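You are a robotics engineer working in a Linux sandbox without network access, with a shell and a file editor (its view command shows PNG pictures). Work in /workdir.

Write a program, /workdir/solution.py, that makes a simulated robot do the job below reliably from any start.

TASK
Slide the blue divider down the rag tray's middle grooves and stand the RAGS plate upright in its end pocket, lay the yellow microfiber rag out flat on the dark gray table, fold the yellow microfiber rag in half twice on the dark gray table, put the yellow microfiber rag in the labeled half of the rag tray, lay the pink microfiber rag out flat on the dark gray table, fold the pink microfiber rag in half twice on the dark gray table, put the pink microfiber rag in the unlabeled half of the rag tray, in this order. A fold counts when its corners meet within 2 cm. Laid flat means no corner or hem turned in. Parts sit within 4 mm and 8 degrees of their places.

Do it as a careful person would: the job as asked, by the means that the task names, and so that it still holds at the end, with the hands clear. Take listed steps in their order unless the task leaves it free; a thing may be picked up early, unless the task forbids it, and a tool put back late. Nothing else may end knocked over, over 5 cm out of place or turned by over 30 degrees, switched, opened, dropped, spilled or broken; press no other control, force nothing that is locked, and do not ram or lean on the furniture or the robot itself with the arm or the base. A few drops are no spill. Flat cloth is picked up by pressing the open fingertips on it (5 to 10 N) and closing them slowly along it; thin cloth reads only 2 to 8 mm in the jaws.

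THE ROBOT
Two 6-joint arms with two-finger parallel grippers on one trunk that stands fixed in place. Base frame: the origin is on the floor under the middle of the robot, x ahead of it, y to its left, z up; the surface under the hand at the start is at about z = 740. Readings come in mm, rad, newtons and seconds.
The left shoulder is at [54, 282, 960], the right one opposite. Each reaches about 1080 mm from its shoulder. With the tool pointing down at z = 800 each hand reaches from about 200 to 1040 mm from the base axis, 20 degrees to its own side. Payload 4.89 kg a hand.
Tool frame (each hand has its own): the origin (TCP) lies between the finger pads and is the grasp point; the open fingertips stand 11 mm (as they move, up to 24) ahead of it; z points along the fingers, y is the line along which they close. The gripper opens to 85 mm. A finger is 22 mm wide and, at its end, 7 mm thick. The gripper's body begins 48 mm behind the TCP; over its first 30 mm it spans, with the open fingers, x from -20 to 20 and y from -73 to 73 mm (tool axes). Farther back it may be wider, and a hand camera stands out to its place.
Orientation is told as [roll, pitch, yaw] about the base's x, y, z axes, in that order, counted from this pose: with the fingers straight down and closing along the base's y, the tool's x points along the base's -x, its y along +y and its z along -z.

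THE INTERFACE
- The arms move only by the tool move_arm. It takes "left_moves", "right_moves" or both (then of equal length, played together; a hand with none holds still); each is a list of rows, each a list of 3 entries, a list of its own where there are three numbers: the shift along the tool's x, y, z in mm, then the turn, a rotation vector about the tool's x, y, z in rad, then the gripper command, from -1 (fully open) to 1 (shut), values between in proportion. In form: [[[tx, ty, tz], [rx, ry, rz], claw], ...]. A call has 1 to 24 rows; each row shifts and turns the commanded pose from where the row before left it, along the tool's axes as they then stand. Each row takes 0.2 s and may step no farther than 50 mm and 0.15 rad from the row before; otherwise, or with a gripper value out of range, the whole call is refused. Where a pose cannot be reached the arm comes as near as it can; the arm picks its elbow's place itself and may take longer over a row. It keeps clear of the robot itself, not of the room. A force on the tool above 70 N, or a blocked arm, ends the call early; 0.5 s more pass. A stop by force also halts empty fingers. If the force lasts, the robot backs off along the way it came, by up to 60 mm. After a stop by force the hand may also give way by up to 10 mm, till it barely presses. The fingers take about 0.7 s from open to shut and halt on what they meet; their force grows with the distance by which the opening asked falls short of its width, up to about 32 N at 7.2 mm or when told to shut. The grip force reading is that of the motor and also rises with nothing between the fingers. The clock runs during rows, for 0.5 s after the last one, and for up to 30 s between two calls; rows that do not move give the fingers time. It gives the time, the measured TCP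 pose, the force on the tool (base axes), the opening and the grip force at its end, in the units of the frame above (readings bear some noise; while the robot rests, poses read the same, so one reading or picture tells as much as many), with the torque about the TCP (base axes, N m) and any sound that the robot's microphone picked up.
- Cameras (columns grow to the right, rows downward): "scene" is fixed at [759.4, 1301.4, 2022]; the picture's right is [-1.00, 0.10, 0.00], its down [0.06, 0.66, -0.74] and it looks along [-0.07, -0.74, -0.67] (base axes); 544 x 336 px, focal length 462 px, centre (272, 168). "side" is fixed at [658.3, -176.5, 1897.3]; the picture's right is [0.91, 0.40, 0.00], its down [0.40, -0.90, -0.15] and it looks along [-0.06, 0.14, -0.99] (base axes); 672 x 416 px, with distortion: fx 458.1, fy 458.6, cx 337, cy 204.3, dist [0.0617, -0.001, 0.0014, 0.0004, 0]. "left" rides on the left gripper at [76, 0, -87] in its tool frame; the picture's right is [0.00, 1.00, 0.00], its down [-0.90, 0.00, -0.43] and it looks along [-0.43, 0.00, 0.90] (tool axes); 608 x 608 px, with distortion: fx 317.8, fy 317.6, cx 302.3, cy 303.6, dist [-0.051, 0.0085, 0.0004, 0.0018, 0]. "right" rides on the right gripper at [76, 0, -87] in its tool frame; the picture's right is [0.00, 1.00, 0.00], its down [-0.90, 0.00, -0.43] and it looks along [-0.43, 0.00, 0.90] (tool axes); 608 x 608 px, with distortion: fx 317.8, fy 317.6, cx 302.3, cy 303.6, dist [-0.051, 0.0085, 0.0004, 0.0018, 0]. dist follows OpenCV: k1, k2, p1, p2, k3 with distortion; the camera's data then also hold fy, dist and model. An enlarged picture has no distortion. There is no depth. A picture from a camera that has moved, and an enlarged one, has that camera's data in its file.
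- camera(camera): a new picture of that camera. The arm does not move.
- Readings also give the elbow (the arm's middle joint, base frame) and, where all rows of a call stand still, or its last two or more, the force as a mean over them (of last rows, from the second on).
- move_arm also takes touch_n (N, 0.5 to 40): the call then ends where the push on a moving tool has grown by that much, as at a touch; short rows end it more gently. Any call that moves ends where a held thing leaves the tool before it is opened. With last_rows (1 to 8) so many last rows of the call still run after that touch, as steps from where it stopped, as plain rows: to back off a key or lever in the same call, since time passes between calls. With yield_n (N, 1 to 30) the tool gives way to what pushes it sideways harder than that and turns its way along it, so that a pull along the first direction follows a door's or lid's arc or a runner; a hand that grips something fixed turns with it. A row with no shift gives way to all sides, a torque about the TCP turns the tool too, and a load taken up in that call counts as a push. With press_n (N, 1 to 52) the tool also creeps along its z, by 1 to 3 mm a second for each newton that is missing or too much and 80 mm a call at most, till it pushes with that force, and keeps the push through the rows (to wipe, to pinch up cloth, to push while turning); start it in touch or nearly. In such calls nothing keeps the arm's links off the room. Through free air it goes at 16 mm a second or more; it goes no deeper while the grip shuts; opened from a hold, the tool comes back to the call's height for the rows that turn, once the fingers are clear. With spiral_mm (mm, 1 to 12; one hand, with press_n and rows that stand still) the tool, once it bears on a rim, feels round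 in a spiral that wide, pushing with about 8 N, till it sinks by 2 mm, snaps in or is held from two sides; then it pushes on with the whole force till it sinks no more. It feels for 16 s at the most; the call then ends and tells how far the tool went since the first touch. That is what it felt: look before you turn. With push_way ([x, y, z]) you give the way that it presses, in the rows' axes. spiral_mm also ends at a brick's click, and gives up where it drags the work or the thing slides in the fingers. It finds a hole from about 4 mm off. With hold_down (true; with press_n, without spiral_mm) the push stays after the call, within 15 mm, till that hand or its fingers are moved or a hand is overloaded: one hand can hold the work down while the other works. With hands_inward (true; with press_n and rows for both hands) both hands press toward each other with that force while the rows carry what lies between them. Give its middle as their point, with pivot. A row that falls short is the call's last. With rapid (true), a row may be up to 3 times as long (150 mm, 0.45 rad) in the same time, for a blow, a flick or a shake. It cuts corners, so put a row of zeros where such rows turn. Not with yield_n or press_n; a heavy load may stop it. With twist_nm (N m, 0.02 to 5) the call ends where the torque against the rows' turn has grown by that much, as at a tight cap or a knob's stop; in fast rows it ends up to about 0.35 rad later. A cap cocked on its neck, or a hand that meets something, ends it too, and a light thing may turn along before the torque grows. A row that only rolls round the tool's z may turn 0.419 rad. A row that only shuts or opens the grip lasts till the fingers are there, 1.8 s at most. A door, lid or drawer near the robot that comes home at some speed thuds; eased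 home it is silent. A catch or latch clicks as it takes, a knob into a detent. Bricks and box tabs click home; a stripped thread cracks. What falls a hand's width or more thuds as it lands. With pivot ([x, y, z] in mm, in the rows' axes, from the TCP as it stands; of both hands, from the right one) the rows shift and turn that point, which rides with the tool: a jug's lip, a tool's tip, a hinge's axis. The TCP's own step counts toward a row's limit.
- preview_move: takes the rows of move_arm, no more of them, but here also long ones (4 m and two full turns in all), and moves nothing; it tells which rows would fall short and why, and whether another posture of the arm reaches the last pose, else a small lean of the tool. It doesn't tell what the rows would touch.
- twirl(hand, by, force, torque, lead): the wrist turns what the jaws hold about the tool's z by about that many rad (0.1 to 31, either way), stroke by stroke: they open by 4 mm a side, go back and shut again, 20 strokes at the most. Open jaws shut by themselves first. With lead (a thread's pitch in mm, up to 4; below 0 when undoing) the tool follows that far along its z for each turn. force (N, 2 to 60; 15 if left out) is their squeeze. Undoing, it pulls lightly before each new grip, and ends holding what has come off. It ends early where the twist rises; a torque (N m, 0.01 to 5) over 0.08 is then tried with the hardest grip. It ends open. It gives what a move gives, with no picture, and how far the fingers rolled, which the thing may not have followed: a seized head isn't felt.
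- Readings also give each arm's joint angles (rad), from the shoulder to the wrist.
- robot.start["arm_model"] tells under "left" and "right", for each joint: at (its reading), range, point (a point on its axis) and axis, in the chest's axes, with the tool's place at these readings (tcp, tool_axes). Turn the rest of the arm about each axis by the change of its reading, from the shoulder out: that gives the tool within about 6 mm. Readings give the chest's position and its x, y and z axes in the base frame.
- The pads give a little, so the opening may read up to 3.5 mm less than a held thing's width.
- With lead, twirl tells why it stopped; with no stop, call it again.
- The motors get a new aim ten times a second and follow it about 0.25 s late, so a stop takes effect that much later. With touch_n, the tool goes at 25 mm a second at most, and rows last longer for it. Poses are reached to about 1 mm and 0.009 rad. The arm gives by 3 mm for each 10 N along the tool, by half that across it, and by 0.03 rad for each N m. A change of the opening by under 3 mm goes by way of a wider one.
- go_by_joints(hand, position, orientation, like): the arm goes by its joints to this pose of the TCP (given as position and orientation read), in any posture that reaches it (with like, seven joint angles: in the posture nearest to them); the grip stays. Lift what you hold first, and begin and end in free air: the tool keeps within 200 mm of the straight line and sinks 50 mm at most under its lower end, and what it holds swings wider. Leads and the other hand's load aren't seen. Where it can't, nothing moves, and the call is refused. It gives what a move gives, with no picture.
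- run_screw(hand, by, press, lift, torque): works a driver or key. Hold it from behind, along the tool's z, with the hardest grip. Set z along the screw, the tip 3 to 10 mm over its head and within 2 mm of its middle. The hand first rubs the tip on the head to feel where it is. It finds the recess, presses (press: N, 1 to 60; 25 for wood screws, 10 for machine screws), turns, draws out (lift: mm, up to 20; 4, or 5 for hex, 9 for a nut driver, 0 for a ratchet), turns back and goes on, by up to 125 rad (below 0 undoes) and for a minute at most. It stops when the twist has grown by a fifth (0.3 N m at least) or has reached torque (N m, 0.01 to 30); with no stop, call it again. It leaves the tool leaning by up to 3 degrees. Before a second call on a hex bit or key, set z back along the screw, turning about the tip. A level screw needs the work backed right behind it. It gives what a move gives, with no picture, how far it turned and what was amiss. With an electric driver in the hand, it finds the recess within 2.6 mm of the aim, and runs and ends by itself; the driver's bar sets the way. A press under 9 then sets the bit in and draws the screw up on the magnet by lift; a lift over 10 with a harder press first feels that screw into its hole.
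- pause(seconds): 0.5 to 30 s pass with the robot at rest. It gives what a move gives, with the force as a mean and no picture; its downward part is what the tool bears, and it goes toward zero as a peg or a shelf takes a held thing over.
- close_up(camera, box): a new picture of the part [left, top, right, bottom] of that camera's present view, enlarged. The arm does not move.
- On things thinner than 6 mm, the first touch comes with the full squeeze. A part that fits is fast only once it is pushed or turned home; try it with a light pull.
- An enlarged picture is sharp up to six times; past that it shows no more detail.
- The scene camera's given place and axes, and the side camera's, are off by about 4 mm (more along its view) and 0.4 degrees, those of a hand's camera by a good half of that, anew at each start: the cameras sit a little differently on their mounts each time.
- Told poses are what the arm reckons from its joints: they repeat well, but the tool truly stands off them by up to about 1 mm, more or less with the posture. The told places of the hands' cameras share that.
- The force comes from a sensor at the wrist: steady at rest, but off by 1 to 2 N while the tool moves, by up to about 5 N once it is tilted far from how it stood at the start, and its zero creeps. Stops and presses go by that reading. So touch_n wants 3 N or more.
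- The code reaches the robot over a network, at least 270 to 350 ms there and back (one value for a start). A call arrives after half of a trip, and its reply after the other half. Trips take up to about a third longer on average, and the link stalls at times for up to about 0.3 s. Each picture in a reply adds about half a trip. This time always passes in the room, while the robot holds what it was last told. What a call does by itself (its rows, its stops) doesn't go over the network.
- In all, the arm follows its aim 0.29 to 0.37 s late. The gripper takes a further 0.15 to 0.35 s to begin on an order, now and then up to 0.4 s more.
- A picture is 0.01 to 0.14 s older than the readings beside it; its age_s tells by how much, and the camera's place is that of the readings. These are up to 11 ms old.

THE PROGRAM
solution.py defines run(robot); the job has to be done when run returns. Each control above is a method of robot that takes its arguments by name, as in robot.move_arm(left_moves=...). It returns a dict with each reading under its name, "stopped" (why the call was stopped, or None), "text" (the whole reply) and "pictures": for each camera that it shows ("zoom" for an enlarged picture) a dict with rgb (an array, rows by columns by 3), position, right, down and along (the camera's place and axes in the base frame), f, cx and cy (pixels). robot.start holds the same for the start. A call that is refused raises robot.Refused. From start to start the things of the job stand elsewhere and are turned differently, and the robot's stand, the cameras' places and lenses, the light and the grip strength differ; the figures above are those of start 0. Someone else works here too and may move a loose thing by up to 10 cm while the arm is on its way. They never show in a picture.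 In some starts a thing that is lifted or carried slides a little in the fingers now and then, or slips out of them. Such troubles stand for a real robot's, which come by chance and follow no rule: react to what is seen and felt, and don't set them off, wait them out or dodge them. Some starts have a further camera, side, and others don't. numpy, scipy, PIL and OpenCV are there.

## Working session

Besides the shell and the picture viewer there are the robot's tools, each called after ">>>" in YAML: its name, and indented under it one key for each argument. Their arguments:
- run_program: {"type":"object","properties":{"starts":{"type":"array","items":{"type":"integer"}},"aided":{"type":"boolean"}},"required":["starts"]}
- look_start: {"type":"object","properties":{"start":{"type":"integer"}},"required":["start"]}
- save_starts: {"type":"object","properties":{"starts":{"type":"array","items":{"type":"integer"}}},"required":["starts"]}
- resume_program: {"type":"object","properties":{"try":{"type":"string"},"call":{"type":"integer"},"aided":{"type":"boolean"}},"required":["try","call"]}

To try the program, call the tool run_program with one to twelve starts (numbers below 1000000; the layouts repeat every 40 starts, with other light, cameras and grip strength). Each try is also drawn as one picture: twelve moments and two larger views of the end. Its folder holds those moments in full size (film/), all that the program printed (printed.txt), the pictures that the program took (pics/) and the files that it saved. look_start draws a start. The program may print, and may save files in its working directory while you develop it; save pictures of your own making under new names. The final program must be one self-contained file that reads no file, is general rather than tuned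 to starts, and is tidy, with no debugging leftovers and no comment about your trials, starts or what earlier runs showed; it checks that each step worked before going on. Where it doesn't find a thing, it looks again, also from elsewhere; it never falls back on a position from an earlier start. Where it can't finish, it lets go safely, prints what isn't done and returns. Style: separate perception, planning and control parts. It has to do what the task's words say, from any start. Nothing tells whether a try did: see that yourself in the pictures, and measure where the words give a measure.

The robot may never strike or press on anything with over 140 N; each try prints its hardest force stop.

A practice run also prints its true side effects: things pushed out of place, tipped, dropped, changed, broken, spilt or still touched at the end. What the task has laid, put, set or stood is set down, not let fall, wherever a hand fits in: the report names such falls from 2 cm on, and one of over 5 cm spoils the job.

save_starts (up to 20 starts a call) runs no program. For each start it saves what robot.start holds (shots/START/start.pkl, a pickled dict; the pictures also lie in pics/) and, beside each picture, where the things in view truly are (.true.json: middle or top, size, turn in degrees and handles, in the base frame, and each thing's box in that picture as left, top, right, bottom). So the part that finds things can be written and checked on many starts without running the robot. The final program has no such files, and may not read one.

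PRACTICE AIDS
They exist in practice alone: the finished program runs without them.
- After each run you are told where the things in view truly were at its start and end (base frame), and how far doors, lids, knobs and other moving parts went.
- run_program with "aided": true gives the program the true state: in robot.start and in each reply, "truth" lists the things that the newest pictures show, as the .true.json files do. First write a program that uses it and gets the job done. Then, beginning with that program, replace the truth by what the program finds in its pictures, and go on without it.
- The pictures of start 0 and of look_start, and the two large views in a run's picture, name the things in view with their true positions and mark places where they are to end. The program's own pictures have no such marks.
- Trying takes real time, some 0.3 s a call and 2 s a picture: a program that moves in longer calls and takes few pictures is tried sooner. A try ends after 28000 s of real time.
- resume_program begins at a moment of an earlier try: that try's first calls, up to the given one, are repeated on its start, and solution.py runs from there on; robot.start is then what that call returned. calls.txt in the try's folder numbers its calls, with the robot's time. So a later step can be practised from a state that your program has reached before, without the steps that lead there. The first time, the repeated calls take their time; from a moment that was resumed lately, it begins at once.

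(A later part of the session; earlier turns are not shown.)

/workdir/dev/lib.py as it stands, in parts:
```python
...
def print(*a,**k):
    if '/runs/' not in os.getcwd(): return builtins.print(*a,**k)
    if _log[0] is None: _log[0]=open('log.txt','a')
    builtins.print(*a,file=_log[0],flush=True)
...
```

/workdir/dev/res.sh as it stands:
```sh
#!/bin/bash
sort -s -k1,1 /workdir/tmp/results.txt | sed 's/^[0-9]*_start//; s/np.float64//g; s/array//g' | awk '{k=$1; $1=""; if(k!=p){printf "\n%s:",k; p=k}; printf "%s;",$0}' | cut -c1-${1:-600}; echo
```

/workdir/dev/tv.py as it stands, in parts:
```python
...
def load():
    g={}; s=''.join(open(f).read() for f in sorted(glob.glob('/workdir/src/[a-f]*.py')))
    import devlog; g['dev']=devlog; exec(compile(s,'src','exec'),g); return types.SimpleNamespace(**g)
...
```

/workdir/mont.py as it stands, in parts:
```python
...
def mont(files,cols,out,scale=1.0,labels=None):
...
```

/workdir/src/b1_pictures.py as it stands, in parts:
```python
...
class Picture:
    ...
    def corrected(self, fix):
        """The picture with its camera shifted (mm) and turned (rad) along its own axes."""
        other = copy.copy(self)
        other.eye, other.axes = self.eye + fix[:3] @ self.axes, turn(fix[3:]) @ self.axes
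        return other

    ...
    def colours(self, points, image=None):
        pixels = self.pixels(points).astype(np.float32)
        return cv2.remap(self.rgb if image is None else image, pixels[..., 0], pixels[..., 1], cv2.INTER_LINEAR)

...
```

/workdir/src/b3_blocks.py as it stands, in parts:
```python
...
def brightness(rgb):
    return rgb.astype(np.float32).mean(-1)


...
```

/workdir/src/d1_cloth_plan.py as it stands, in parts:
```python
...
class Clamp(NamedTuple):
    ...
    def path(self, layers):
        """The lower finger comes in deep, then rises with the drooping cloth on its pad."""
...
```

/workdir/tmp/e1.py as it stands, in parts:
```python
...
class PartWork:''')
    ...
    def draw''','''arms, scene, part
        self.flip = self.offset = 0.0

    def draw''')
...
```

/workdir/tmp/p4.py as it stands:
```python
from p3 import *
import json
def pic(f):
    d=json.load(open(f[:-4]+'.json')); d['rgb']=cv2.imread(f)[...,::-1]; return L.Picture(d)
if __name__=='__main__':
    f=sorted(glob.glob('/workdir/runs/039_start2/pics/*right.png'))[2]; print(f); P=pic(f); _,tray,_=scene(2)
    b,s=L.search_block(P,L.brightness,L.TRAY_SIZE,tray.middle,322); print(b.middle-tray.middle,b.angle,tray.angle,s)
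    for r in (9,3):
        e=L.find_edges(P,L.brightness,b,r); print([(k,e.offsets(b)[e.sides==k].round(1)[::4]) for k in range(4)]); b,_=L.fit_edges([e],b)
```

>>> run_program:
  starts: [1,2,7,10,17,45,48,83,91,98,124,139]
  aided: true

```text
start 1: the program ran to its end; ended at 317 s after 165 calls; force stops 0; side effects: none; picture: runs/040_start1/film.png
truly, at the start (base frame, mm): rag tray middle [753.0, -412.0, 765.0], turned -83.0 degrees; tray divider middle [877.0, -129.0, 775.0], turned -71.0 degrees; label plate middle [836.0, -143.0, 775.0], turned -71.0 degrees; yellow microfiber rag middle [533.0, 157.0, 759.0], its own corners [[533.0, 233.0, 741.0], [498.0, 135.0, 743.0], [546.0, 9.0, 741.0], [589.0, 225.0, 743.0]], 30% lying open; dark gray table top [700.0, -105.0, 740.0], turned -90.0 degrees; labeled half of the rag tray top [662.0, -423.0, 743.0], turned -83.0 degrees; pink microfiber rag middle [757.0, 266.0, 761.0], its own corners [[822.0, 342.0, 741.0], [768.0, 272.0, 741.0], [840.0, 173.0, 741.0], [665.0, 192.0, 745.0]], 26% lying open; unlabeled half of the rag tray top [853.0, -400.0, 743.0], turned -83.0 degrees
truly, at the end (base frame, mm): rag tray middle [753.0, -412.0, 765.0], turned -83.0 degrees; tray divider middle [758.0, -412.0, 773.0], turned -83.0 degrees; label plate middle [565.0, -434.0, 781.0], turned -83.0 degrees; yellow microfiber rag middle [648.0, -411.0, 748.0], its own corners [[568.0, -347.0, 746.0], [615.0, -373.0, 748.0], [577.0, -354.0, 756.0], [567.0, -354.0, 745.0]], 27% lying open; dark gray table top [700.0, -105.0, 740.0], turned -90.0 degrees; labeled half of the rag tray top [662.0, -423.0, 743.0], turned -83.0 degrees; pink microfiber rag middle [901.0, 268.0, 753.0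], its own corners [[964.0, 353.0, 741.0], [915.0, 270.0, 741.0], [951.0, 146.0, 741.0], [803.0, 192.0, 746.0]], 27% lying open; unlabeled half of the rag tray top [853.0, -399.0, 743.0], turned -83.0 degrees; divider holder middle [857.0, -136.0, 754.0], turned -71.0 degrees

start 2: the program ran to its end; ended at 214 s after 118 calls; force stops 0; side effects: yellow rag on the floor; picture: runs/040_start2/film.png
truly, at the start (base frame, mm): rag tray middle [715.0, -385.0, 765.0], turned -33.0 degrees; tray divider middle [869.0, -21.0, 775.0], turned -83.0 degrees; label plate middle [825.0, -26.0, 775.0], turned -83.0 degrees; yellow microfiber rag middle [539.0, 327.0, 760.0], its own corners [[536.0, 416.0, 741.0], [493.0, 324.0, 741.0], [516.0, 176.0, 741.0], [589.0, 387.0, 742.0]], 30% lying open; dark gray table top [700.0, -5.0, 740.0], turned -90.0 degrees; labeled half of the rag tray top [665.0, -462.0, 743.0], turned -33.0 degrees; pink microfiber rag middle [835.0, 343.0, 762.0], its own corners [[784.0, 451.0, 741.0], [821.0, 342.0, 741.0], [956.0, 310.0, 745.0], [775.0, 317.0, 741.0]], 24% lying open; unlabeled half of the rag tray top [769.0, -300.0, 743.0], turned -33.0 degrees
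truly, at the end (base frame, mm): rag tray middle [715.0, -385.0, 765.0], turned -33.0 degrees; tray divider middle [718.0, -381.0, 773.0], turned -33.0 degrees; label plate middle [612.0, -545.0, 781.0], turned -33.0 degrees; yellow microfiber rag middle [406.0, 61.0, 22.0], its own corners [[344.0, -20.0, 6.0], [351.0, 184.0, 7.0], [376.0, 169.0, 9.0], [428.0, -96.0, 6.0]], 25% lying open; dark gray table top [700.0, -5.0, 740.0], turned -90.0 degrees; labeled half of the rag tray top [666.0, -462.0, 743.0], turned -33.0 degrees; pink microfiber rag middle [835.0, 343.0, 762.0], its own corners [[784.0, 451.0, 741.0], [821.0, 342.0, 741.0], [956.0, 310.0, 745.0], [775.0, 317.0, 741.0]], 24% lying open; unlabeled half of the rag tray top [769.0, -300.0, 743.0], turned -33.0 degrees

start 7: the program ran to its end; ended at 407 s after 214 calls; force stops 0; side effects: none; picture: runs/040_start7/film.png
truly, at the start (base frame, mm): rag tray middle [670.0, -326.0, 765.0], turned -56.0 degrees; tray divider middle [763.0, -8.0, 775.0], turned -95.0 degrees; label plate middle [720.0, -4.0, 775.0], turned -95.0 degrees; yellow microfiber rag middle [534.0, 355.0, 759.0], its own corners [[542.0, 440.0, 741.0], [491.0, 356.0, 741.0], [503.0, 211.0, 741.0], [614.0, 416.0, 743.0]], 32% lying open; dark gray table top [650.0, 45.0, 740.0], turned -90.0 degrees; labeled half of the rag tray top [594.0, -377.0, 743.0], turned -56.0 degrees; pink microfiber rag middle [739.0, 392.0, 760.0], its own corners [[748.0, 521.0, 741.0], [730.0, 417.0, 741.0], [839.0, 326.0, 767.0], [669.0, 376.0, 741.0]], 28% lying open; unlabeled half of the rag tray top [753.0, -270.0, 743.0], turned -56.0 degrees; divider holder middle [741.0, -6.0, 754.0], turned -95.0 degrees
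truly, at the end (base frame, mm): rag tray middle [670.0, -326.0, 765.0], turned -56.0 degrees; tray divider middle [673.0, -322.0, 773.0], turned -56.0 degrees; label plate middle [511.0, -432.0, 781.0], turned -56.0 degrees; yellow microfiber rag middle [577.0, -372.0, 748.0], its own corners [[488.0, -352.0, 753.0], [480.0, -352.0, 746.0], [479.0, -358.0, 745.0], [479.0, -364.0, 745.0]], 27% lying open; dark gray table top [650.0, 45.0, 740.0], turned -90.0 degrees; labeled half of the rag tray top [594.0, -377.0, 743.0], turned -56.0 degrees; pink microfiber rag middle [822.0, 389.0, 751.0], its own corners [[844.0, 529.0, 741.0], [811.0, 417.0, 741.0], [915.0, 316.0, 754.0], [725.0, 331.0, 742.0]], 30% lying open; unlabeled half of the rag tray top [753.0, -270.0, 743.0], turned -56.0 degrees

start 10: the program ran to its end; ended at 415 s after 214 calls; force stops 0; side effects: none; picture: runs/040_start10/film.png
truly, at the start (base frame, mm): rag tray middle [723.0, -376.0, 765.0], turned 5.0 degrees; tray divider middle [957.0, -251.0, 775.0], turned -114.0 degrees; label plate middle [917.0, -233.0, 775.0], turned -114.0 degrees; yellow microfiber rag middle [704.0, 215.0, 760.0], its own corners [[717.0, 301.0, 741.0], [674.0, 205.0, 741.0], [678.0, 98.0, 754.0], [763.0, 289.0, 741.0]], 29% lying open; dark gray table top [850.0, -105.0, 740.0], turned -90.0 degrees; labeled half of the rag tray top [731.0, -467.0, 743.0], turned 5.0 degrees; pink microfiber rag middle [927.0, 273.0, 761.0], its own corners [[877.0, 375.0, 741.0], [915.0, 268.0, 741.0], [1039.0, 235.0, 741.0], [862.0, 240.0, 741.0]], 25% lying open; unlabeled half of the rag tray top [714.0, -276.0, 743.0], turned 5.0 degrees; divider holder middle [937.0, -242.0, 754.0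], turned -114.0 degrees
truly, at the end (base frame, mm): rag tray middle [724.0, -376.0, 765.0], turned 5.0 degrees; tray divider middle [724.0, -372.0, 773.0], turned -175.0 degrees; label plate middle [740.0, -568.0, 781.0], turned 5.0 degrees; yellow microfiber rag middle [721.0, -454.0, 750.0], its own corners [[643.0, -388.0, 749.0], [647.0, -387.0, 750.0], [657.0, -392.0, 754.0], [652.0, -391.0, 745.0]], 26% lying open; dark gray table top [850.0, -105.0, 740.0], turned -90.0 degrees; labeled half of the rag tray top [732.0, -467.0, 743.0], turned 5.0 degrees; pink microfiber rag middle [1000.0, 277.0, 754.0], its own corners [[934.0, 399.0, 741.0], [955.0, 269.0, 741.0], [1125.0, 255.0, 741.0], [943.0, 203.0, 742.0]], 33% lying open; unlabeled half of the rag tray top [715.0, -276.0, 743.0], turned 5.0 degrees; divider holder middle [921.0, -245.0, 754.0], turned -114.0 degrees

start 17: the program ran to its end; ended at 521 s after 272 calls; force stops 0; side effects: none; picture: runs/040_start17/film.png
truly, at the start (base frame, mm): rag tray middle [833.0, -533.0, 765.0], turned 71.0 degrees; tray divider middle [867.0, -131.0, 775.0], turned -119.0 degrees; label plate middle [828.0, -109.0, 775.0], turned -119.0 degrees; yellow microfiber rag middle [621.0, 168.0, 762.0], its own corners [[655.0, 238.0, 741.0], [584.0, 154.0, 748.0], [567.0, 27.0, 741.0], [687.0, 211.0, 742.0]], 28% lying open; dark gray table top [800.0, -155.0, 740.0], turned -90.0 degrees; labeled half of the rag tray top [920.0, -564.0, 743.0], turned 71.0 degrees; pink microfiber rag middle [867.0, 219.0, 761.0], its own corners [[884.0, 325.0, 741.0], [902.0, 228.0, 741.0], [973.0, 164.0, 741.0], [786.0, 169.0, 741.0]], 26% lying open; unlabeled half of the rag tray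 top [739.0, -500.0, 743.0], turned 71.0 degrees; divider holder middle [847.0, -120.0, 754.0], turned -119.0 degrees
truly, at the end (base frame, mm): rag tray middle [750.0, -521.0, 765.0], turned 70.0 degrees; tray divider middle [747.0, -519.0, 773.0], turned -110.0 degrees; label plate middle [932.0, -587.0, 790.0], turned 72.0 degrees; yellow microfiber rag middle [822.0, -555.0, 749.0], its own corners [[737.0, -597.0, 748.0], [748.0, -574.0, 748.0], [739.0, -598.0, 765.0], [737.0, -606.0, 745.0]], 27% lying open; dark gray table top [800.0, -155.0, 740.0], turned -90.0 degrees; labeled half of the rag tray top [836.0, -552.0, 743.0], turned 70.0 degrees; pink microfiber rag middle [976.0, 220.0, 752.0], its own corners [[987.0, 354.0, 741.0], [1022.0, 241.0, 741.0], [1076.0, 148.0, 741.0], [886.0, 138.0, 742.0]], 28% lying open; unlabeled half of the rag tray top [656.0, -487.0, 743.0], turned 70.0 degrees

start 45: the program ran to its end; ended at 399 s after 191 calls; force stops 0; side effects: none; picture: runs/040_start45/film.png
truly, at the start (base frame, mm): rag tray middle [577.0, -434.0, 765.0], turned -10.0 degrees; tray divider middle [821.0, -219.0, 775.0], turned -91.0 degrees; label plate middle [777.0, -218.0, 775.0], turned -91.0 degrees; yellow microfiber rag middle [505.0, 171.0, 756.0], its own corners [[546.0, 241.0, 741.0], [463.0, 176.0, 763.0], [439.0, 50.0, 743.0], [585.0, 208.0, 742.0]], 29% lying open; dark gray table top [700.0, -155.0, 740.0], turned -90.0 degrees; labeled half of the rag tray top [562.0, -524.0, 743.0], turned -10.0 degrees; pink microfiber rag middle [788.0, 116.0, 763.0], its own corners [[846.0, 201.0, 741.0], [790.0, 142.0, 741.0], [868.0, 11.0, 754.0], [722.0, 134.0, 741.0]], 30% lying open; unlabeled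 half of the rag tray top [594.0, -335.0, 743.0], turned -10.0 degrees; divider holder middle [799.0, -219.0, 754.0], turned -91.0 degrees
truly, at the end (base frame, mm): rag tray middle [577.0, -434.0, 765.0], turned -10.0 degrees; tray divider middle [578.0, -429.0, 773.0], turned -10.0 degrees; label plate middle [545.0, -621.0, 781.0], turned -10.0 degrees; yellow microfiber rag middle [548.0, 688.0, 763.0], its own corners [[584.0, 733.0, 741.0], [584.0, 664.0, 741.0], [498.0, 617.0, 741.0], [626.0, 697.0, 741.0]], 19% lying open; dark gray table top [700.0, -155.0, 740.0], turned -90.0 degrees; labeled half of the rag tray top [562.0, -524.0, 743.0], turned -10.0 degrees; pink microfiber rag middle [578.0, -346.0, 749.0], its own corners [[501.0, -403.0, 752.0], [496.0, -393.0, 753.0], [503.0, -411.0, 745.0], [505.0, -402.0, 753.0]], 27% lying open; unlabeled half of the rag tray top [594.0, -335.0, 743.0], turned -10.0 degrees; divider holder middle [800.0, -219.0, 754.0], turned -91.0 degrees

start 48: the program ran to its end; ended at 537 s after 255 calls; force stops 0; side effects: none; picture: runs/040_start48/film.png
truly, at the start (base frame, mm): rag tray middle [769.0, -401.0, 765.0], turned -98.0 degrees; tray divider middle [829.0, -33.0, 775.0], turned -110.0 degrees; label plate middle [787.0, -18.0, 775.0], turned -110.0 degrees; yellow microfiber rag middle [686.0, 245.0, 761.0], its own corners [[711.0, 330.0, 741.0], [652.0, 240.0, 747.0], [613.0, 119.0, 741.0], [762.0, 282.0, 742.0]], 30% lying open; dark gray table top [800.0, -55.0, 740.0], turned -90.0 degrees; labeled half of the rag tray top [679.0, -389.0, 743.0], turned -98.0 degrees; pink microfiber rag middle [926.0, 251.0, 761.0], its own corners [[928.0, 360.0, 741.0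], [925.0, 275.0, 741.0], [1038.0, 178.0, 741.0], [832.0, 189.0, 743.0]], 28% lying open; unlabeled half of the rag tray top [869.0, -415.0, 743.0], turned -98.0 degrees; divider holder middle [808.0, -25.0, 754.0], turned -110.0 degrees
truly, at the end (base frame, mm): rag tray middle [770.0, -401.0, 765.0], turned -98.0 degrees; tray divider middle [774.0, -403.0, 773.0], turned -98.0 degrees; label plate middle [581.0, -376.0, 781.0], turned -98.0 degrees; yellow microfiber rag middle [645.0, 787.0, 763.0], its own corners [[671.0, 825.0, 744.0], [632.0, 769.0, 741.0], [631.0, 714.0, 741.0], [749.0, 787.0, 741.0]], 19% lying open; dark gray table top [800.0, -55.0, 740.0], turned -90.0 degrees; labeled half of the rag tray top [679.0, -389.0, 743.0], turned -98.0 degrees; pink microfiber rag middle [859.0, -426.0, 748.0], its own corners [[784.0, -482.0, 763.0], [797.0, -468.0, 751.0], [779.0, -485.0, 746.0], [791.0, -483.0, 762.0]], 26% lying open; unlabeled half of the rag tray top [869.0, -415.0, 743.0], turned -98.0 degrees

start 83: the program ran to its end; ended at 447 s after 227 calls; force stops 0; side effects: none; picture: runs/040_start83/film.png
truly, at the start (base frame, mm): rag tray middle [766.0, -413.0, 765.0], turned 83.0 degrees; tray divider middle [908.0, -7.0, 775.0], turned -86.0 degrees; label plate middle [864.0, -10.0, 775.0], turned -86.0 degrees; yellow microfiber rag middle [617.0, 240.0, 758.0], its own corners [[654.0, 318.0, 741.0], [562.0, 261.0, 741.0], [574.0, 95.0, 741.0], [688.0, 288.0, 741.0]], 31% lying open; dark gray table top [800.0, -55.0, 740.0], turned -90.0 degrees; labeled half of the rag tray top [856.0, -424.0, 743.0], turned 83.0 degrees; pink microfiber rag middle [847.0, 234.0, 764.0], its own corners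 [[825.0, 339.0, 741.0], [861.0, 236.0, 741.0], [950.0, 196.0, 741.0], [761.0, 220.0, 741.0]], 23% lying open; unlabeled half of the rag tray top [666.0, -400.0, 743.0], turned 83.0 degrees
truly, at the end (base frame, mm): rag tray middle [766.0, -413.0, 765.0], turned 83.0 degrees; tray divider middle [778.0, -405.0, 770.0], turned -107.0 degrees; label plate middle [913.0, -425.0, 746.0], turned 69.0 degrees; yellow microfiber rag middle [844.0, -438.0, 755.0], its own corners [[764.0, -491.0, 776.0], [766.0, -489.0, 768.0], [760.0, -481.0, 760.0], [775.0, -482.0, 774.0]], 23% lying open; dark gray table top [800.0, -55.0, 740.0], turned -90.0 degrees; labeled half of the rag tray top [856.0, -424.0, 743.0], turned 83.0 degrees; pink microfiber rag middle [971.0, 234.0, 755.0], its own corners [[935.0, 363.0, 741.0], [971.0, 240.0, 741.0], [1074.0, 205.0, 741.0], [876.0, 186.0, 743.0]], 29% lying open; unlabeled half of the rag tray top [666.0, -400.0, 743.0], turned 83.0 degrees

start 91: the program ran to its end; ended at 286 s after 150 calls; force stops 0; side effects: none; picture: runs/040_start91/film.png
truly, at the start (base frame, mm): rag tray middle [617.0, -420.0, 765.0], turned 71.0 degrees; tray divider middle [739.0, -38.0, 775.0], turned -89.0 degrees; label plate middle [695.0, -38.0, 775.0], turned -89.0 degrees; yellow microfiber rag middle [460.0, 293.0, 761.0], its own corners [[497.0, 359.0, 741.0], [416.0, 307.0, 741.0], [405.0, 154.0, 741.0], [534.0, 340.0, 741.0]], 29% lying open; dark gray table top [650.0, -55.0, 740.0], turned -90.0 degrees; labeled half of the rag tray top [703.0, -449.0, 743.0], turned 71.0 degrees; pink microfiber rag middle [716.0, 227.0, 764.0], its own corners [[681.0, 354.0, 741.0], [710.0, 241.0, 741.0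], [831.0, 200.0, 741.0], [670.0, 201.0, 741.0]], 24% lying open; unlabeled half of the rag tray top [522.0, -387.0, 743.0], turned 71.0 degrees; divider holder middle [717.0, -38.0, 754.0], turned -89.0 degrees
truly, at the end (base frame, mm): rag tray middle [617.0, -420.0, 765.0], turned 71.0 degrees; tray divider middle [817.0, -80.0, 742.0], turned -93.0 degrees; label plate middle [750.0, -271.0, 769.0], turned -5.0 degrees; yellow microfiber rag middle [481.0, 328.0, 742.0], its own corners [[633.0, 397.0, 744.0], [338.0, 403.0, 743.0], [335.0, 400.0, 739.0], [628.0, 393.0, 741.0]], 50% lying open; dark gray table top [650.0, -55.0, 740.0], turned -90.0 degrees; labeled half of the rag tray top [703.0, -449.0, 743.0], turned 71.0 degrees; pink microfiber rag middle [789.0, 225.0, 753.0], its own corners [[717.0, 341.0, 741.0], [722.0, 241.0, 741.0], [935.0, 205.0, 741.0], [769.0, 183.0, 741.0]], 28% lying open; unlabeled half of the rag tray top [522.0, -387.0, 743.0], turned 71.0 degrees

start 98: the program ran to its end; ended at 448 s after 223 calls; force stops 0; side effects: none; picture: runs/040_start98/film.png
truly, at the start (base frame, mm): rag tray middle [675.0, -332.0, 765.0], turned -159.0 degrees; tray divider middle [831.0, 73.0, 775.0], turned -87.0 degrees; label plate middle [787.0, 70.0, 775.0], turned -87.0 degrees; yellow microfiber rag middle [588.0, 399.0, 759.0], its own corners [[577.0, 474.0, 751.0], [552.0, 379.0, 743.0], [597.0, 249.0, 741.0], [646.0, 467.0, 741.0]], 31% lying open; dark gray table top [750.0, 45.0, 740.0], turned -90.0 degrees; labeled half of the rag tray top [643.0, -246.0, 743.0], turned -159.0 degrees; pink microfiber rag middle [824.0, 365.0, 762.0], its own corners [[890.0, 448.0, 741.0], [831.0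, 389.0, 741.0], [873.0, 247.0, 783.0], [758.0, 386.0, 741.0]], 29% lying open; unlabeled half of the rag tray top [711.0, -426.0, 743.0], turned -159.0 degrees; divider holder middle [809.0, 71.0, 754.0], turned -87.0 degrees
truly, at the end (base frame, mm): rag tray middle [675.0, -332.0, 765.0], turned -159.0 degrees; tray divider middle [804.0, -146.0, 742.0], turned -111.0 degrees; label plate middle [716.0, -6.0, 769.0], turned -110.0 degrees; yellow microfiber rag middle [650.0, -244.0, 761.0], its own corners [[545.0, -219.0, 751.0], [772.0, -269.0, 759.0], [544.0, -189.0, 748.0], [550.0, -215.0, 750.0]], 27% lying open; dark gray table top [750.0, 45.0, 740.0], turned -90.0 degrees; labeled half of the rag tray top [643.0, -247.0, 743.0], turned -159.0 degrees; pink microfiber rag middle [949.0, 370.0, 757.0], its own corners [[958.0, 451.0, 741.0], [966.0, 385.0, 741.0], [1006.0, 242.0, 781.0], [861.0, 374.0, 741.0]], 32% lying open; unlabeled half of the rag tray top [711.0, -426.0, 743.0], turned -159.0 degrees; divider holder middle [789.0, 62.0, 754.0], turned -87.0 degrees

start 124: the program ran to its end; ended at 207 s after 108 calls; force stops 0; side effects: pink rag is still touched; picture: runs/040_start124/film.png
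truly, at the start (base frame, mm): rag tray middle [746.0, -334.0, 765.0], turned 108.0 degrees; tray divider middle [850.0, -38.0, 775.0], turned -55.0 degrees; label plate middle [814.0, -63.0, 775.0], turned -55.0 degrees; yellow microfiber rag middle [589.0, 303.0, 757.0], its own corners [[563.0, 397.0, 741.0], [544.0, 294.0, 741.0], [637.0, 156.0, 741.0], [626.0, 370.0, 743.0]], 33% lying open; dark gray table top [750.0, -5.0, 740.0], turned -90.0 degrees; labeled half of the rag tray top [833.0, -306.0, 743.0], turned 108.0 degrees; pink microfiber rag middle [841.0, 272.0, 763.0], its own corners [[866.0, 374.0, 741.0], [850.0, 279.0, 741.0], [960.0, 200.0, 741.0], [782.0, 244.0, 741.0]], 29% lying open; unlabeled half of the rag tray top [651.0, -366.0, 743.0], turned 108.0 degrees; divider holder middle [832.0, -50.0, 754.0], turned -55.0 degrees
truly, at the end (base frame, mm): rag tray middle [746.0, -334.0, 765.0], turned 108.0 degrees; tray divider middle [736.0, -154.0, 769.0], turned -72.0 degrees; label plate middle [882.0, -286.0, 746.0], turned 83.0 degrees; yellow microfiber rag middle [623.0, 829.0, 759.0], its own corners [[594.0, 874.0, 741.0], [598.0, 806.0, 742.0], [673.0, 782.0, 741.0], [674.0, 880.0, 741.0]], 23% lying open; dark gray table top [750.0, -5.0, 740.0], turned -90.0 degrees; labeled half of the rag tray top [833.0, -306.0, 743.0], turned 108.0 degrees; pink microfiber rag middle [572.0, 256.0, 744.0], its own corners [[727.0, 393.0, 741.0], [684.0, 197.0, 741.0], [435.0, 114.0, 769.0], [460.0, 378.0, 741.0]], 88% lying open; unlabeled half of the rag tray top [651.0, -366.0, 743.0], turned 108.0 degrees; divider holder middle [832.0, -50.0, 754.0], turned -55.0 degrees

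start 139: the program ran to its end; ended at 321 s after 158 calls; force stops 0; side effects: none; picture: runs/040_start139/film.png
truly, at the start (base frame, mm): rag tray middle [677.0, -337.0, 765.0], turned -62.0 degrees; tray divider middle [796.0, 2.0, 775.0], turned -77.0 degrees; label plate middle [753.0, -7.0, 775.0], turned -77.0 degrees; yellow microfiber rag middle [541.0, 208.0, 758.0], its own corners [[501.0, 294.0, 741.0], [489.0, 183.0, 741.0], [553.0, 127.0, 754.0], [575.0, 282.0, 741.0]], 30% lying open; dark gray table top [700.0, -55.0, 740.0], turned -90.0 degrees; labeled half of the rag tray top [596.0, -380.0, 743.0], turned -62.0 degrees; pink microfiber rag middle [802.0, 241.0, 757.0], its own corners [[865.0, 349.0, 741.0], [816.0, 267.0, 741.0], [868.0, 129.0, 775.0], [673.0, 261.0, 742.0]], 34% lying open; unlabeled half of the rag tray top [765.0, -289.0, 743.0], turned -62.0 degrees; divider holder middle [774.0, -3.0, 754.0], turned -77.0 degrees
truly, at the end (base frame, mm): rag tray middle [677.0, -337.0, 765.0], turned -62.0 degrees; tray divider middle [765.0, -268.0, 772.0], turned -71.0 degrees; label plate middle [608.0, -75.0, 742.0], turned -89.0 degrees; yellow microfiber rag middle [546.0, 791.0, 760.0], its own corners [[494.0, 843.0, 741.0], [498.0, 809.0, 741.0], [548.0, 764.0, 741.0], [623.0, 871.0, 744.0]], 28% lying open; dark gray table top [700.0, -55.0, 740.0], turned -90.0 degrees; labeled half of the rag tray top [596.0, -380.0, 743.0], turned -62.0 degrees; pink microfiber rag middle [531.0, 274.0, 742.0], its own corners [[383.0, 346.0, 738.0], [672.0, 343.0, 745.0], [677.0, 345.0, 741.0], [387.0, 344.0, 733.0]], 49% lying open; unlabeled half of the rag tray top [765.0, -289.0, 743.0], turned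 -62.0 degrees
```

```bash
cd /workdir; dev/res.sh 900 | sed 's/(0, 0) //g'; grep -h -A1 -E "residual|ended" runs/040_start17/log.txt | grep -E "residual|ended" | cut -c1-90 | head -24
```

```text
1: divider short 0.9; divider seen (([-0.4, 0.3]), (-0.1)); plate short 4.1; plate seen (([ 0.8, -0.3]), (-0.2)); done 93.5; flat [1. 1. 1. 1.] 183.2; fold_Y [[8,14,-2],[-14,-31,-2],[4,4,8],[2,13,-4]] 50; fold1 [[0,-151,0],[3,144,5],[-2,151,-2],[-1,-145,-2]] 302; tray_Y [[-14,10,-3],[33,-16,-1],[-5,3,7],[-15,3,-4]] 53;;
10: divider short 1.7; divider seen (([-0.8, 0.6]), (-0.2)); plate short 3.5; plate seen (([ 1.1, -0.2]), (0.1)); done 115.5; flat [ 1. 1. 1. 15.] 280.7; fold_Y [[1,8,-1],[4,2,-1],[-1,-8,6],[-5,-2,-4]] 17; fold1 [[3,-150,3],[6,144,8],[-6,151,-6],[-4,-144,-5]] 301; tray_Y [[-7,2,0],[-3,2,0],[7,-2,4],[2,-2,-4]] 15;;
124: drop divider [736.0, -154.0, 769.0] -72.0 90; drop plate [882.0, -286.0, 746.0] 83.0 90; done 88.0; TROUBLE stopped in row 15 (right hand): the held thing left the tool; the commanded pose is now the measured one;;
139: drop divider [765.0, -268.0, 772.0] -71.0 92; drop plate [608.0, -75.0, 742.0] -89.0 90; done 92.3; flat [ 1. 1. 1. 14.] 216.4; TROUBLE right hand out of reach, approached as far as the arm can: row 11 (row 11: the arm would meet the other arm; short by 15.0 mm and 0.0 rad); fold_P [[17,145,3],[-17,-142,0],[-16,-148,-2],[16,144,-2]] 294; fold1 [[17,145,3],[-17,-142,0],[-16,-148,-2],[16,144,-2]] 294;;
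17: divider short 1.0; divider seen (([-0.8, 0.6]), (0.1)); plate short 14.8; plate seen (([-3.7, -1.5]), (-5.6)); TROUBLE the plate is not in its holder; flat [1. 1. 1. 1.] 340.6; fold_Y [[1,2,-4],[1,-21,-2],[2,9,10],[-5,10,-5]] 32; fold1 [[-10,-149,0],[6,145,0],[4,148,0],[-2,-143,0]] 297; tray_Y [[-3,-3,-4],[8,20,-4],[-1,-4,14],[-3,-12,-6]] 33;;
2: divider short 1.4; divider seen (([-0.6, 0.4]), (0.0)); plate short 4.1; plate seen (([0.2, 0.4]), (-0.1)); done 101.3; TROUBLE the yellow rag is not on the table;;
45: divider short 1.3; divider seen (([-0.3, -0.4]), (0.1)); plate short 3.7; plate seen (([0.2, 0.3]), (0.1)); done 107.4; flat [ 1. 1. 1. 18.] 231.4; fold_P [[3,3,1],[0,-13,4],[-4,12,-9],[0,-1,4]] 28; fold1 [[12,139,2],[-24,-144,6],[8,-142,-10],[4,148,1]] 293; tray_P [[0,-1,1],[-5,9,2],[2,-9,-6],[4,0,2]] 20;;
48: divider short 1.3; divider seen (([-0.5, 0. ]), (-0.1)); plate short 3.4; plate seen (([-0.5, -0. ]), (0.0)); done 120.5; flat [3. 1. 2. 1.] 352.1; fold_P [[4,4,6],[-10,-18,-4],[8,8,-11],[-4,4,9]] 32; fold1 [[8,143,-3],[-21,-131,11],[7,-152,-3],[7,141,-4]] 295; tray_P [[-4,-2,8],[9,12,-4],[-9,-6,-10],[3,-4,6]] 25;;
7: divider short 0.8; divider seen (([ 1., -0.]), (0.2)); plate short 3.8; plate seen (([0.8, 0.3]), (0.3)); done 97.2; flat [16. 1. 8. 9.] 271.0; fold_Y [[1,-7,6],[6,1,-2],[-1,5,-2],[-5,1,-3]] 14; fold1 [[-4,148,-3],[3,141,10],[3,-147,-4],[-2,-143,-4]] 295; tray_Y [[6,4,6],[-2,4,-1],[-2,-2,-2],[-2,-8,-2]] 17;;
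83: drop divider [790.0, -405.0, 770.0] -103.0 92; drop plate [913.0, -425.0, 746.0] 69.0 90; done 97.2; flat [1. 1. 1. 1.] 302.6; fold_Y [[3,5,6],[-3,3,-2],[2,-4,-10],[-3,-4,6]] 17; fold1 [[9,142,0],[-1,-141,9],[-4,-147,-5],[-5,145,-5]] 292; tray_Y [[-2,-5,6],[0,-3,-2],[-6,5,-10],[9,4,4]] 20;;
91: drop divider [817.0, -80.0, 742.0] -93.0 90; drop plate [750.0, -271.0, 769.0] -5.0 0; done 87.2; flat [1. 1. 1. 1.] 188.1; TROUBLE left hand out of reach, approached as far as the arm can: row 11 (row 11: the arm would meet the other arm; short by 11.0 mm and 0.0 rad)right hand out of reach, approached as far as the arm can: row 11 (row 11: the arm would meet the other arm; short by 79.0 mm and 0.175 rad); fold_Y [[0,-150,1],[4,146,3],[0,148,-2],[-4,-144,-2]] 298; fold1 [[0,-150,1],[4,146,3],[0,148,-2],[-4,-144,-2]] 298;;
98: drop divider [804.0, -146.0, 742.0] -111.0 90; drop plate [716.0, -6.0, 769.0] -110.0 0; done 93.8; flat [ 5. 14. 1. 4.] 276.5; fold_Y [[5,28,-2],[-51,-76,7],[35,26,-3],[12,22,-2]] 133; fold1 [[2,-143,-1],[2,147,-1],[2,146,3],[-4,-151,-2]] 298; tray_Y [[-58,4,-1],[169,-46,7],[-59,34,-4],[-53,8,-2]] 241;;

  residual [-2. -5.  5.] -5 [-5.  -0.6]
  residual [-7.  4. -5.] 4 [2.  3.5]
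  residual [13.  1.  3.] -3 [ 1.  -6.3]
  residual [-2. -7.  2.] -3 [-4.3  2.5]
  residual [-5.  7. -3.] 3 [-5.   3.9]
  residual [ 4. -3.  2.] 3 [ 0.2 -5.4]
  residual [ 4. -2.  3.] -6 [ 0.2 -5.4]
  residual [-11.  -2.  -5.] 3 [4.9 7.8]
  ended [ -2.   0. -10.] 1 [-2.2  2.9] [0.08, -0.01, 0.0]
  residual [-9.  5.  0.] 4 [-1.3  3.3]
  residual [ 3. -3.  2.] -5 [ 1.8 -6.1]
  residual [-1. -6. -1.] 4 [-2.2  3.9]
  residual [ 3.  8. -2.] 4 [ 1.  -5.6]
  residual [ 5.  2. -1.] -3 [-0. -0.]
  residual [1. 3. 6.] -3 [-0. -0.]
  residual [-8. -3. -4.] 6 [-0. -0.]
  residual [2. 5. 0.] -3 [-0. -0.]
  ended [   7.    4. -148.] 6 [-0. -0.] [0.08, -0.02, 0.0]
```

```bash
cd /workdir; for n in 139 91; do echo == $n; grep -v "view:" runs/040_start$n/log.txt | tail -7 | cut -c1-230; done; echo == 124; grep -v "view:" runs/040_start124/log.txt | tail -8 | cut -c1-230; echo == 2; grep -vE "view:|rub:.* n=[0-9] [lr]|look_from" runs/040_start2/log.txt | tail -22 | cut -c1-210
```

```text
== 139
[311.7 #153] rub:1171 n=5 press_n l [452, 271, 753] F[1.5, 0.4, 5.2] w85.0
[313.2 #154] rub:1172 n=2 l [450, 272, 821] F[-0.5, 0.4, 0.3] w84.3
TOP 139 23_toedge_P 0.49 750 [[383,346,738],[672,343,745],[677,345,741],[387,344,733]] sides [6, 289, 6, 290] max 294
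to_edge [  4.4 -70.8   4.4  74.2] 0.01
clamps [405.24, 271.44, 20.57, 1.57, 0.0, 0.7, 0.2]
[320.4 #158] clamp:1529 n=11 l [479, 430, 999] F[-0.1, 0.5, 0.4] w84.3 r [393, 271, 819] F[-0.1, -0.2, 0.0] w85.0 right hand out of reach, approached as far as the arm can: row 11 (row 11: the arm would meet the other arm; short b
TROUBLE right hand out of reach, approached as far as the arm can: row 11 (row 11: the arm would meet the other arm; short by 15.0 mm and 0.0 rad)
== 91
[277.9 #145] rub:1171 n=5 press_n l [401, 328, 753] F[2.3, -0.1, 5.6] w85.1
[279.3 #146] rub:1172 n=2 l [400, 329, 822] F[0.4, -1.0, 0.9] w84.5
TOP 91 22_toedge_Y 0.5 754 [[633,397,744],[338,403,743],[335,400,739],[628,393,741]] sides [7, 295, 5, 293] max 298
to_edge [  3.6 -74.2   6.1  74.8] 0.03
clamps [354.45, 329.74, 20.14, 1.57, 0.0, 0.7, 0.3]
[286.2 #150] clamp:1529 n=12 l [480, 418, 1005] F[0.3, -0.4, 0.9] w84.5 r [357, 253, 844] F[1.1, -1.8, 0.6] w85.1 left hand out of reach, approached as far as the arm can: row 11 (row 11: the arm would meet the other arm; short by
TROUBLE left hand out of reach, approached as far as the arm can: row 11 (row 11: the arm would meet the other arm; short by 11.0 mm and 0.0 rad)right hand out of reach, approached as far as the arm can: row 11 (row 11: the arm wo
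== 124
[194.6 #103] rub:1168 n=2 l [494, 301, 771] F[-0.2, 0.3, -0.7] w0.0 r [517, 115, 770] F[-0.2, 0.1, -0.5] w0.0
[196.6 #104] rub:1169 n=5 press_n l [493, 301, 765] F[0.1, 0.3, 2.8] w0.0 r [516, 115, 765] F[-1.3, -0.5, 8.3] w0.0
[198.4 #105] rub:1171 n=4 press_n l [475, 339, 765] F[0.9, -4.0, 5.2] w0.0 r [476, 121, 765] F[1.7, 3.6, 5.7] w0.0
[199.8 #106] rub:1172 n=2 l [475, 340, 834] F[0.2, 0.1, -1.0] w0.0 r [475, 120, 831] F[-0.7, -0.1, -0.9] w0.0
clamps [464.09, 336.98, 25.0, -1.57, 0.0, 0.5, -0.2] [464.09, 123.02, 25.0, 1.57, 0.0, 0.7, 0.1]
[202.6 #107] clamp:1529 n=8 l [455, 336, 800] F[1.5, 0.5, 0.4] w84.4 r [447, 124, 807] F[0.0, 1.2, -1.4] w84.0
[206.4 #108] clamp:1530 n=19 l [451, 337, 760] F[-11.5, 0.7, 0.3] w19.1 r [445, 123, 758] F[-18.9, -0.1, -11.0] w20.0 stopped in row 15 (right hand): the held thing left the tool; the commanded pose is now the measured one
TROUBLE stopped in row 15 (right hand): the held thing left the tool; the commanded pose is now the measured one
== 2
[128.0 #71] rub:1171 n=24 press_n l [575, 30, 753] F[-0.1, -0.8, 6.0] w85.2
[131.5 #72] rub:1171 n=12 press_n l [615, 29, 754] F[-2.1, -0.1, 5.4] w84.8
TOP 2 12_layflat_Y 0.34 788 [[675,219,747],[623,151,741],[599,149,761],[639,-65,741]] sides [286, 85, 31, 218] max 286
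flat? [162.7 295.6  86.  220.1] [28.6 34.2 23.9  1.6] 0.325 0.87
draw 2.03 316 [  55.2 -259.8] 64 -0.21 False True
[144.0 #79] rub:1169 n=5 press_n l [607, 186, 769] F[0.9, -0.7, 6.6] w0.0 r [632, -35, 766] F[1.2, -1.4, 6.4] w0.0
[147.9 #80] rub:1171 n=13 press_n l [440, 154, 769] F[1.7, 0.1, 5.6] w0.0 r [440, -95, 765] F[1.9, 0.5, 5.2] w0.0
TOP 2 13_layflat_Y 0.35 784 [[521,158,746],[449,113,741],[414,102,766],[445,-122,752]] sides [290, 85, 44, 226] max 290
flat? [162.4 300.1  75.2 233.3] [29.8 24.9  1.2  1.1] 0.337 0.87
draw 2.46 275 [  29.1 -227.6] 65 -0.13 False True
[161.6 #89] rub:1169 n=5 press_n l [416, 78, 767] F[-0.8, 0.9, 5.9] w0.0 r [442, -96, 766] F[-1.4, -1.2, 9.9] w0.0
[164.2 #90] rub:1171 n=8 press_n l [440, 154, 767] F[-0.9, -2.9, 6.0] w0.0 r [440, -95, 766] F[0.6, 0.4, 7.3] w0.0
TOP 2 14_layflat_Y 0.42 791 [[565,126,744],[470,173,741],[430,178,746],[425,-113,748]] sides [277, 106, 40, 291] max 291
flat? [121.1 235.7 160.1 341.8] [30.4 23.7  7.  43.3] 0.404 0.89
draw 2.46 293 [  -5.3 -287.5] 21 0.02 True True
[178.9 #99] rub:1169 n=5 press_n l [460, 143, 767] F[-0.4, 0.1, 3.0] w0.0 r [455, -80, 766] F[-2.4, -1.2, 10.3] w0.0
[180.7 #100] rub:1171 n=4 press_n l [415, 150, 767] F[1.4, -0.9, 5.9] w0.0 r [416, -90, 766] F[1.7, 0.9, 3.9] w0.0
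clamps [403.6, 147.0, 25.0, -1.57, 0.0, 0.65, -0.2] [403.6, -87.0, 25.0, 1.57, 0.0, 0.7, -0.2]
[184.9 #102] clamp:1529 n=8 l [390, 147, 805] F[1.0, 1.0, 2.4] w84.8 r [388, -87, 806] F[0.1, -0.3, -0.3] w84.8
[189.8 #103] clamp:1530 n=19 l [389, 147, 762] F[1.6, 1.4, 2.5] w0.0 r [388, -87, 762] F[0.1, -1.1, -0.6] w0.0
[193.2 #104] clamp:1533 n=12 l [389, 147, 804] F[1.2, 1.3, 1.6] w84.8 r [387, -87, 806] F[-0.3, -0.4, -0.8] w84.8
TROUBLE the yellow rag is not on the table
```

```bash
cd /workdir; grep -h "^edge" runs/040_start*/log.txt | sed 's/np.float64//g' | tr '\n' ';'; python3 - <<'E'
import sys,glob; sys.path.insert(0,'/workdir/dev'); from tv import *; from hv import draw
ims=[];nm=[]
for n,sel in((2,slice(-4,None)),(1,slice(-8,-3)),(17,slice(-8,-3)),(98,slice(-8,-3)),(48,slice(-10,-3))):
    fs=[f for f in sorted(glob.glob(f'/workdir/runs/040_start{n}/*.pkl')) if f[-6:-4] in('_Y','_P')]
    if n!=2:
        k=[i for i,f in enumerate(fs) if 'fold' in f]; fs=[fs[k[0]-1],fs[k[0]],fs[k[1]-1],fs[k[1]],fs[-1]]
    else: fs=fs[-5:]
    for f in fs: ims.append(draw(f,185,185/170)); nm.append(f.split('start')[1][:-4])
mont(ims,5,'/workdir/v/a.png',1,nm)
E
```

```text
edge 399.7 {'left': (397.7), 'right': (401.1)} 513;edge 549.6 {'left': (551.1), 'right': (552.2)} 506;edge 456.8 {'left': (450.0), 'right': (461.1)} 603;edge 403.3 {'left': (401.2), 'right': (402.2)} 555;edge 499.7 {'left': (499.3), 'right': (501.4)} 458;edge 399.6 {'left': (402.7), 'right': (400.6)} 616;edge 400.8 {'left': (400.0), 'right': (400.3)} 460;edge 498.6 {'left': (506.1), 'right': (500.5)} 558;edge 350.8 {'left': (353.0), 'right': (350.4)} 668;edge 495.6 {'left': (497.0), 'right': (500.7)} 562;edge 348.2 {'left': (348.4), 'right': (351.5)} 558;edge 451.9 {'left': (447.3), 'right': (451.0)} 665;
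```

View /workdir/v/a.png

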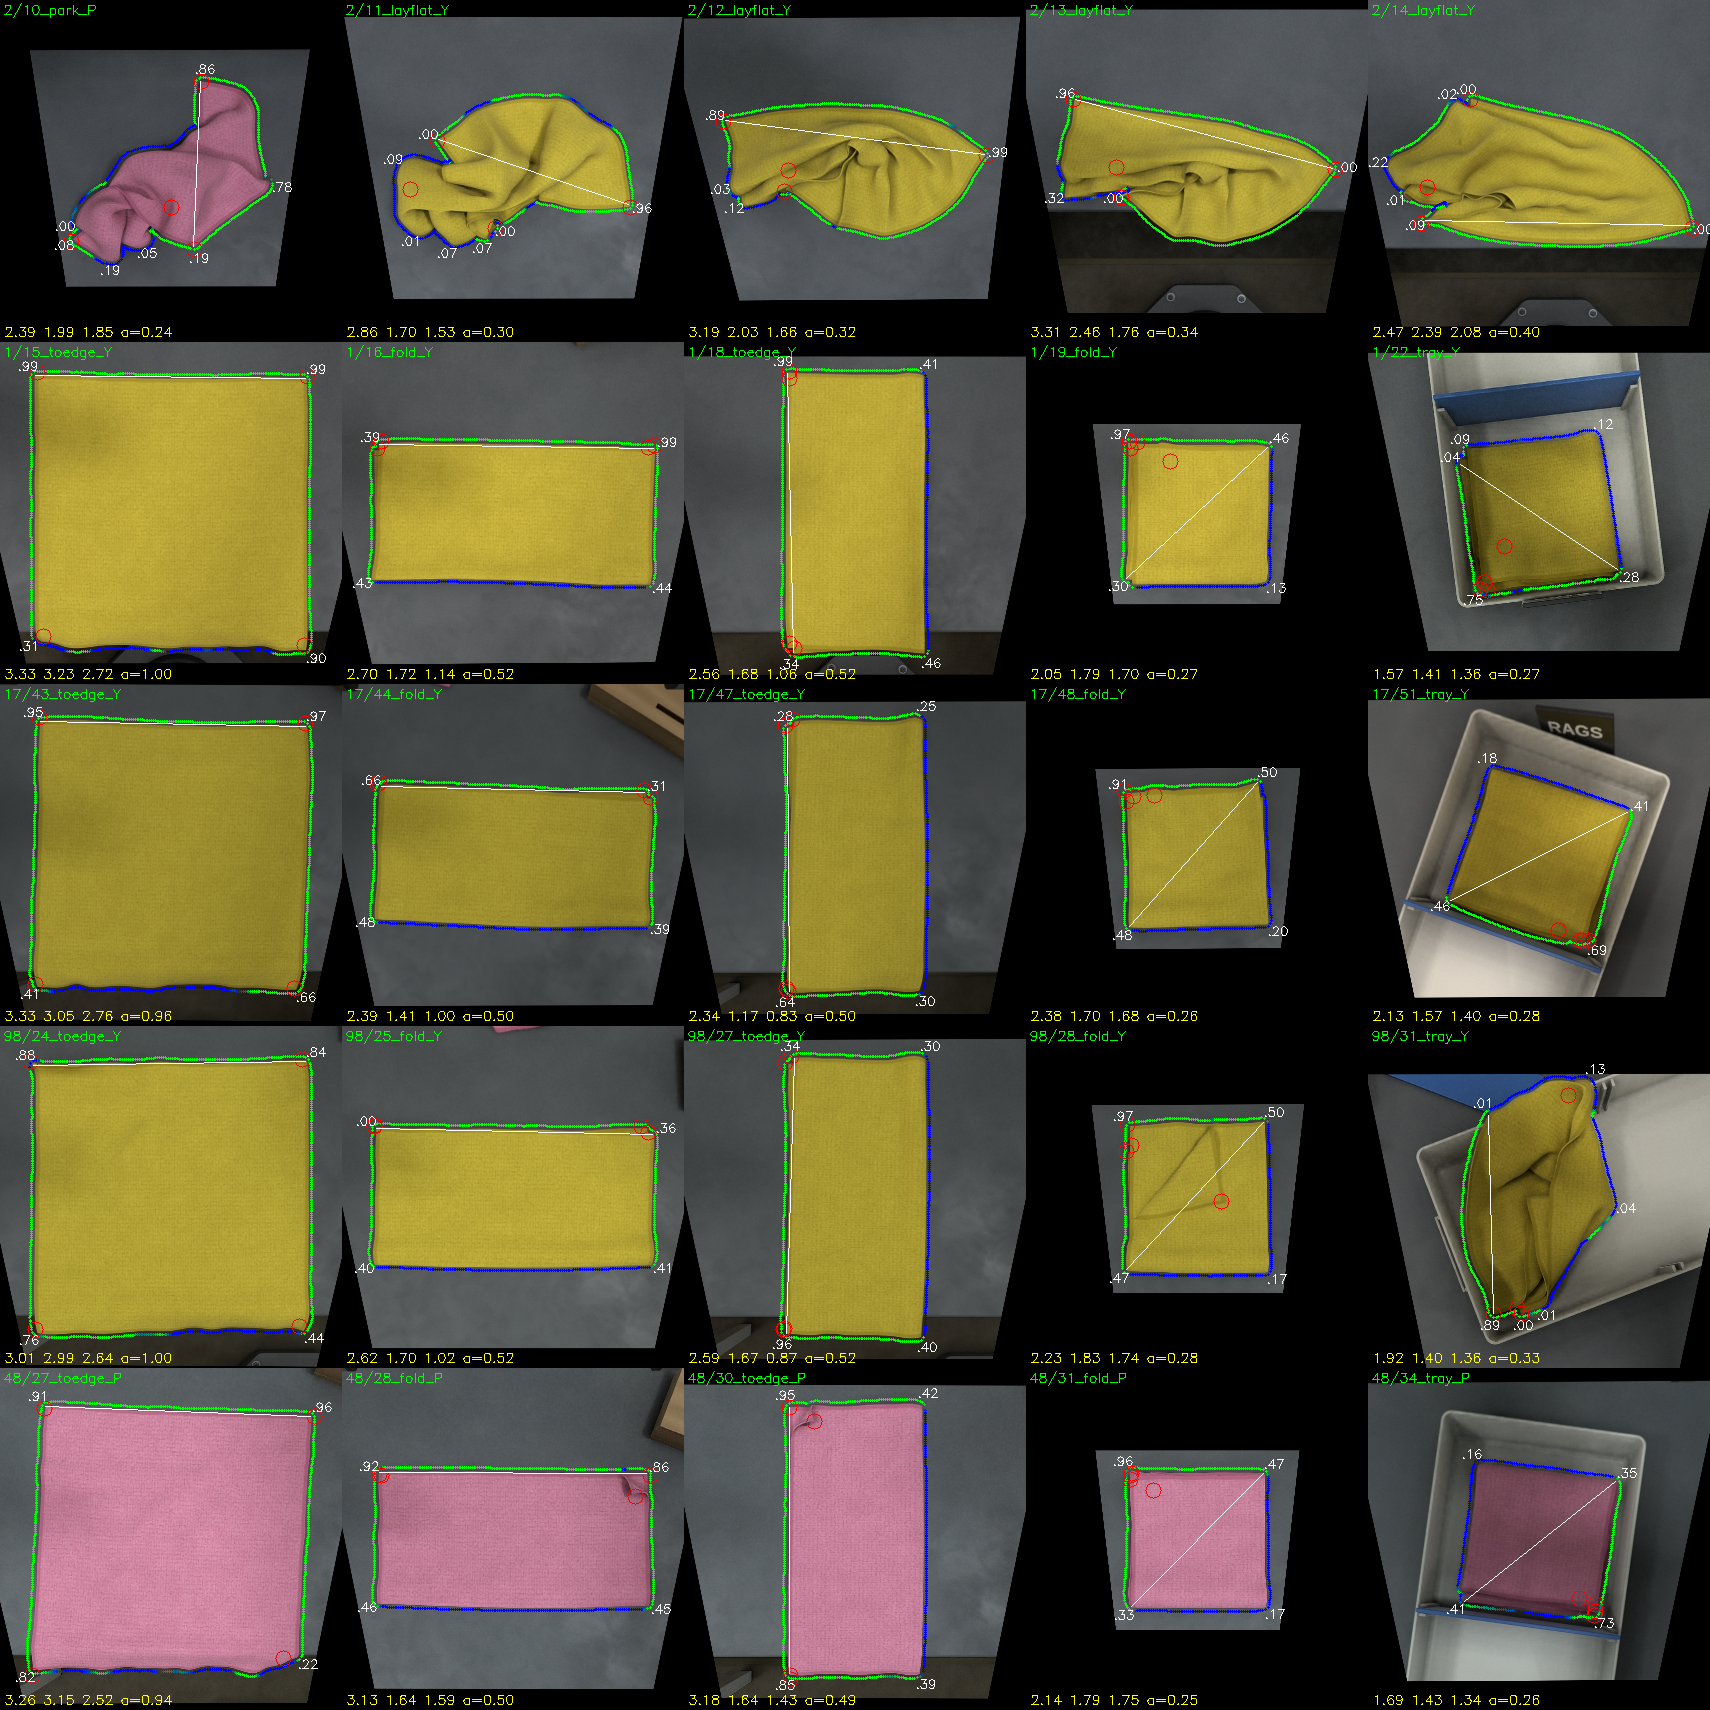

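```bash
cd /workdir/tmp; grep -E "^fix|^pocket" ../runs/040_start124/log.txt; cat > p6.py <<'E'
from p4 import *
n=124; fx=pickle.load(open(f'/workdir/runs/040_start{n}/fixes.pk','rb'))
fs=sorted(glob.glob(f'/workdir/runs/040_start{n}/pics/*right.png')); f=fs[7]; P=pic(f).corrected(fx['right']); print(f,P.eye)
xs=np.arange(435,475,1.5)
for y in(-60,40,140): print(y,L.brightness(P.colours(np.array([[[x,y,740] for x in xs]])))[0].round())
cv2.imwrite('/workdir/v/a.png',P.rgb[:330,:,::-1])
E
python3 p6.py
```

```text
fix [1.8 5.7 0.4] [-2.3  1.1 -2. ] 0.12
pocket [0.89, -0.04]
/workdir/runs/040_start124/pics/019_right.png [ 486.38  -88.98 1028.69]
-60 [72. 72. 71. 71. 71. 70. 73. 69. 68. 66. 65. 51. 46. 44. 44. 43. 42. 47. 68. 82. 85. 85. 85. 84. 85. 84. 84.]
40 [ 74.  74.  74.  78.  77.  76.  76.  77.  56.  67.  68.  59.  55.  54.  52.  48.  45.  45.  83. 100. 100. 100. 100. 101. 100. 101.  98.]
140 [104.  94.  68.  53.  56.  57.  57.  53.  45.  45.  45.  42.  38.  38.  32.  32.  30.  29.  90. 127. 132. 135. 133. 133. 133. 135. 135.]
```

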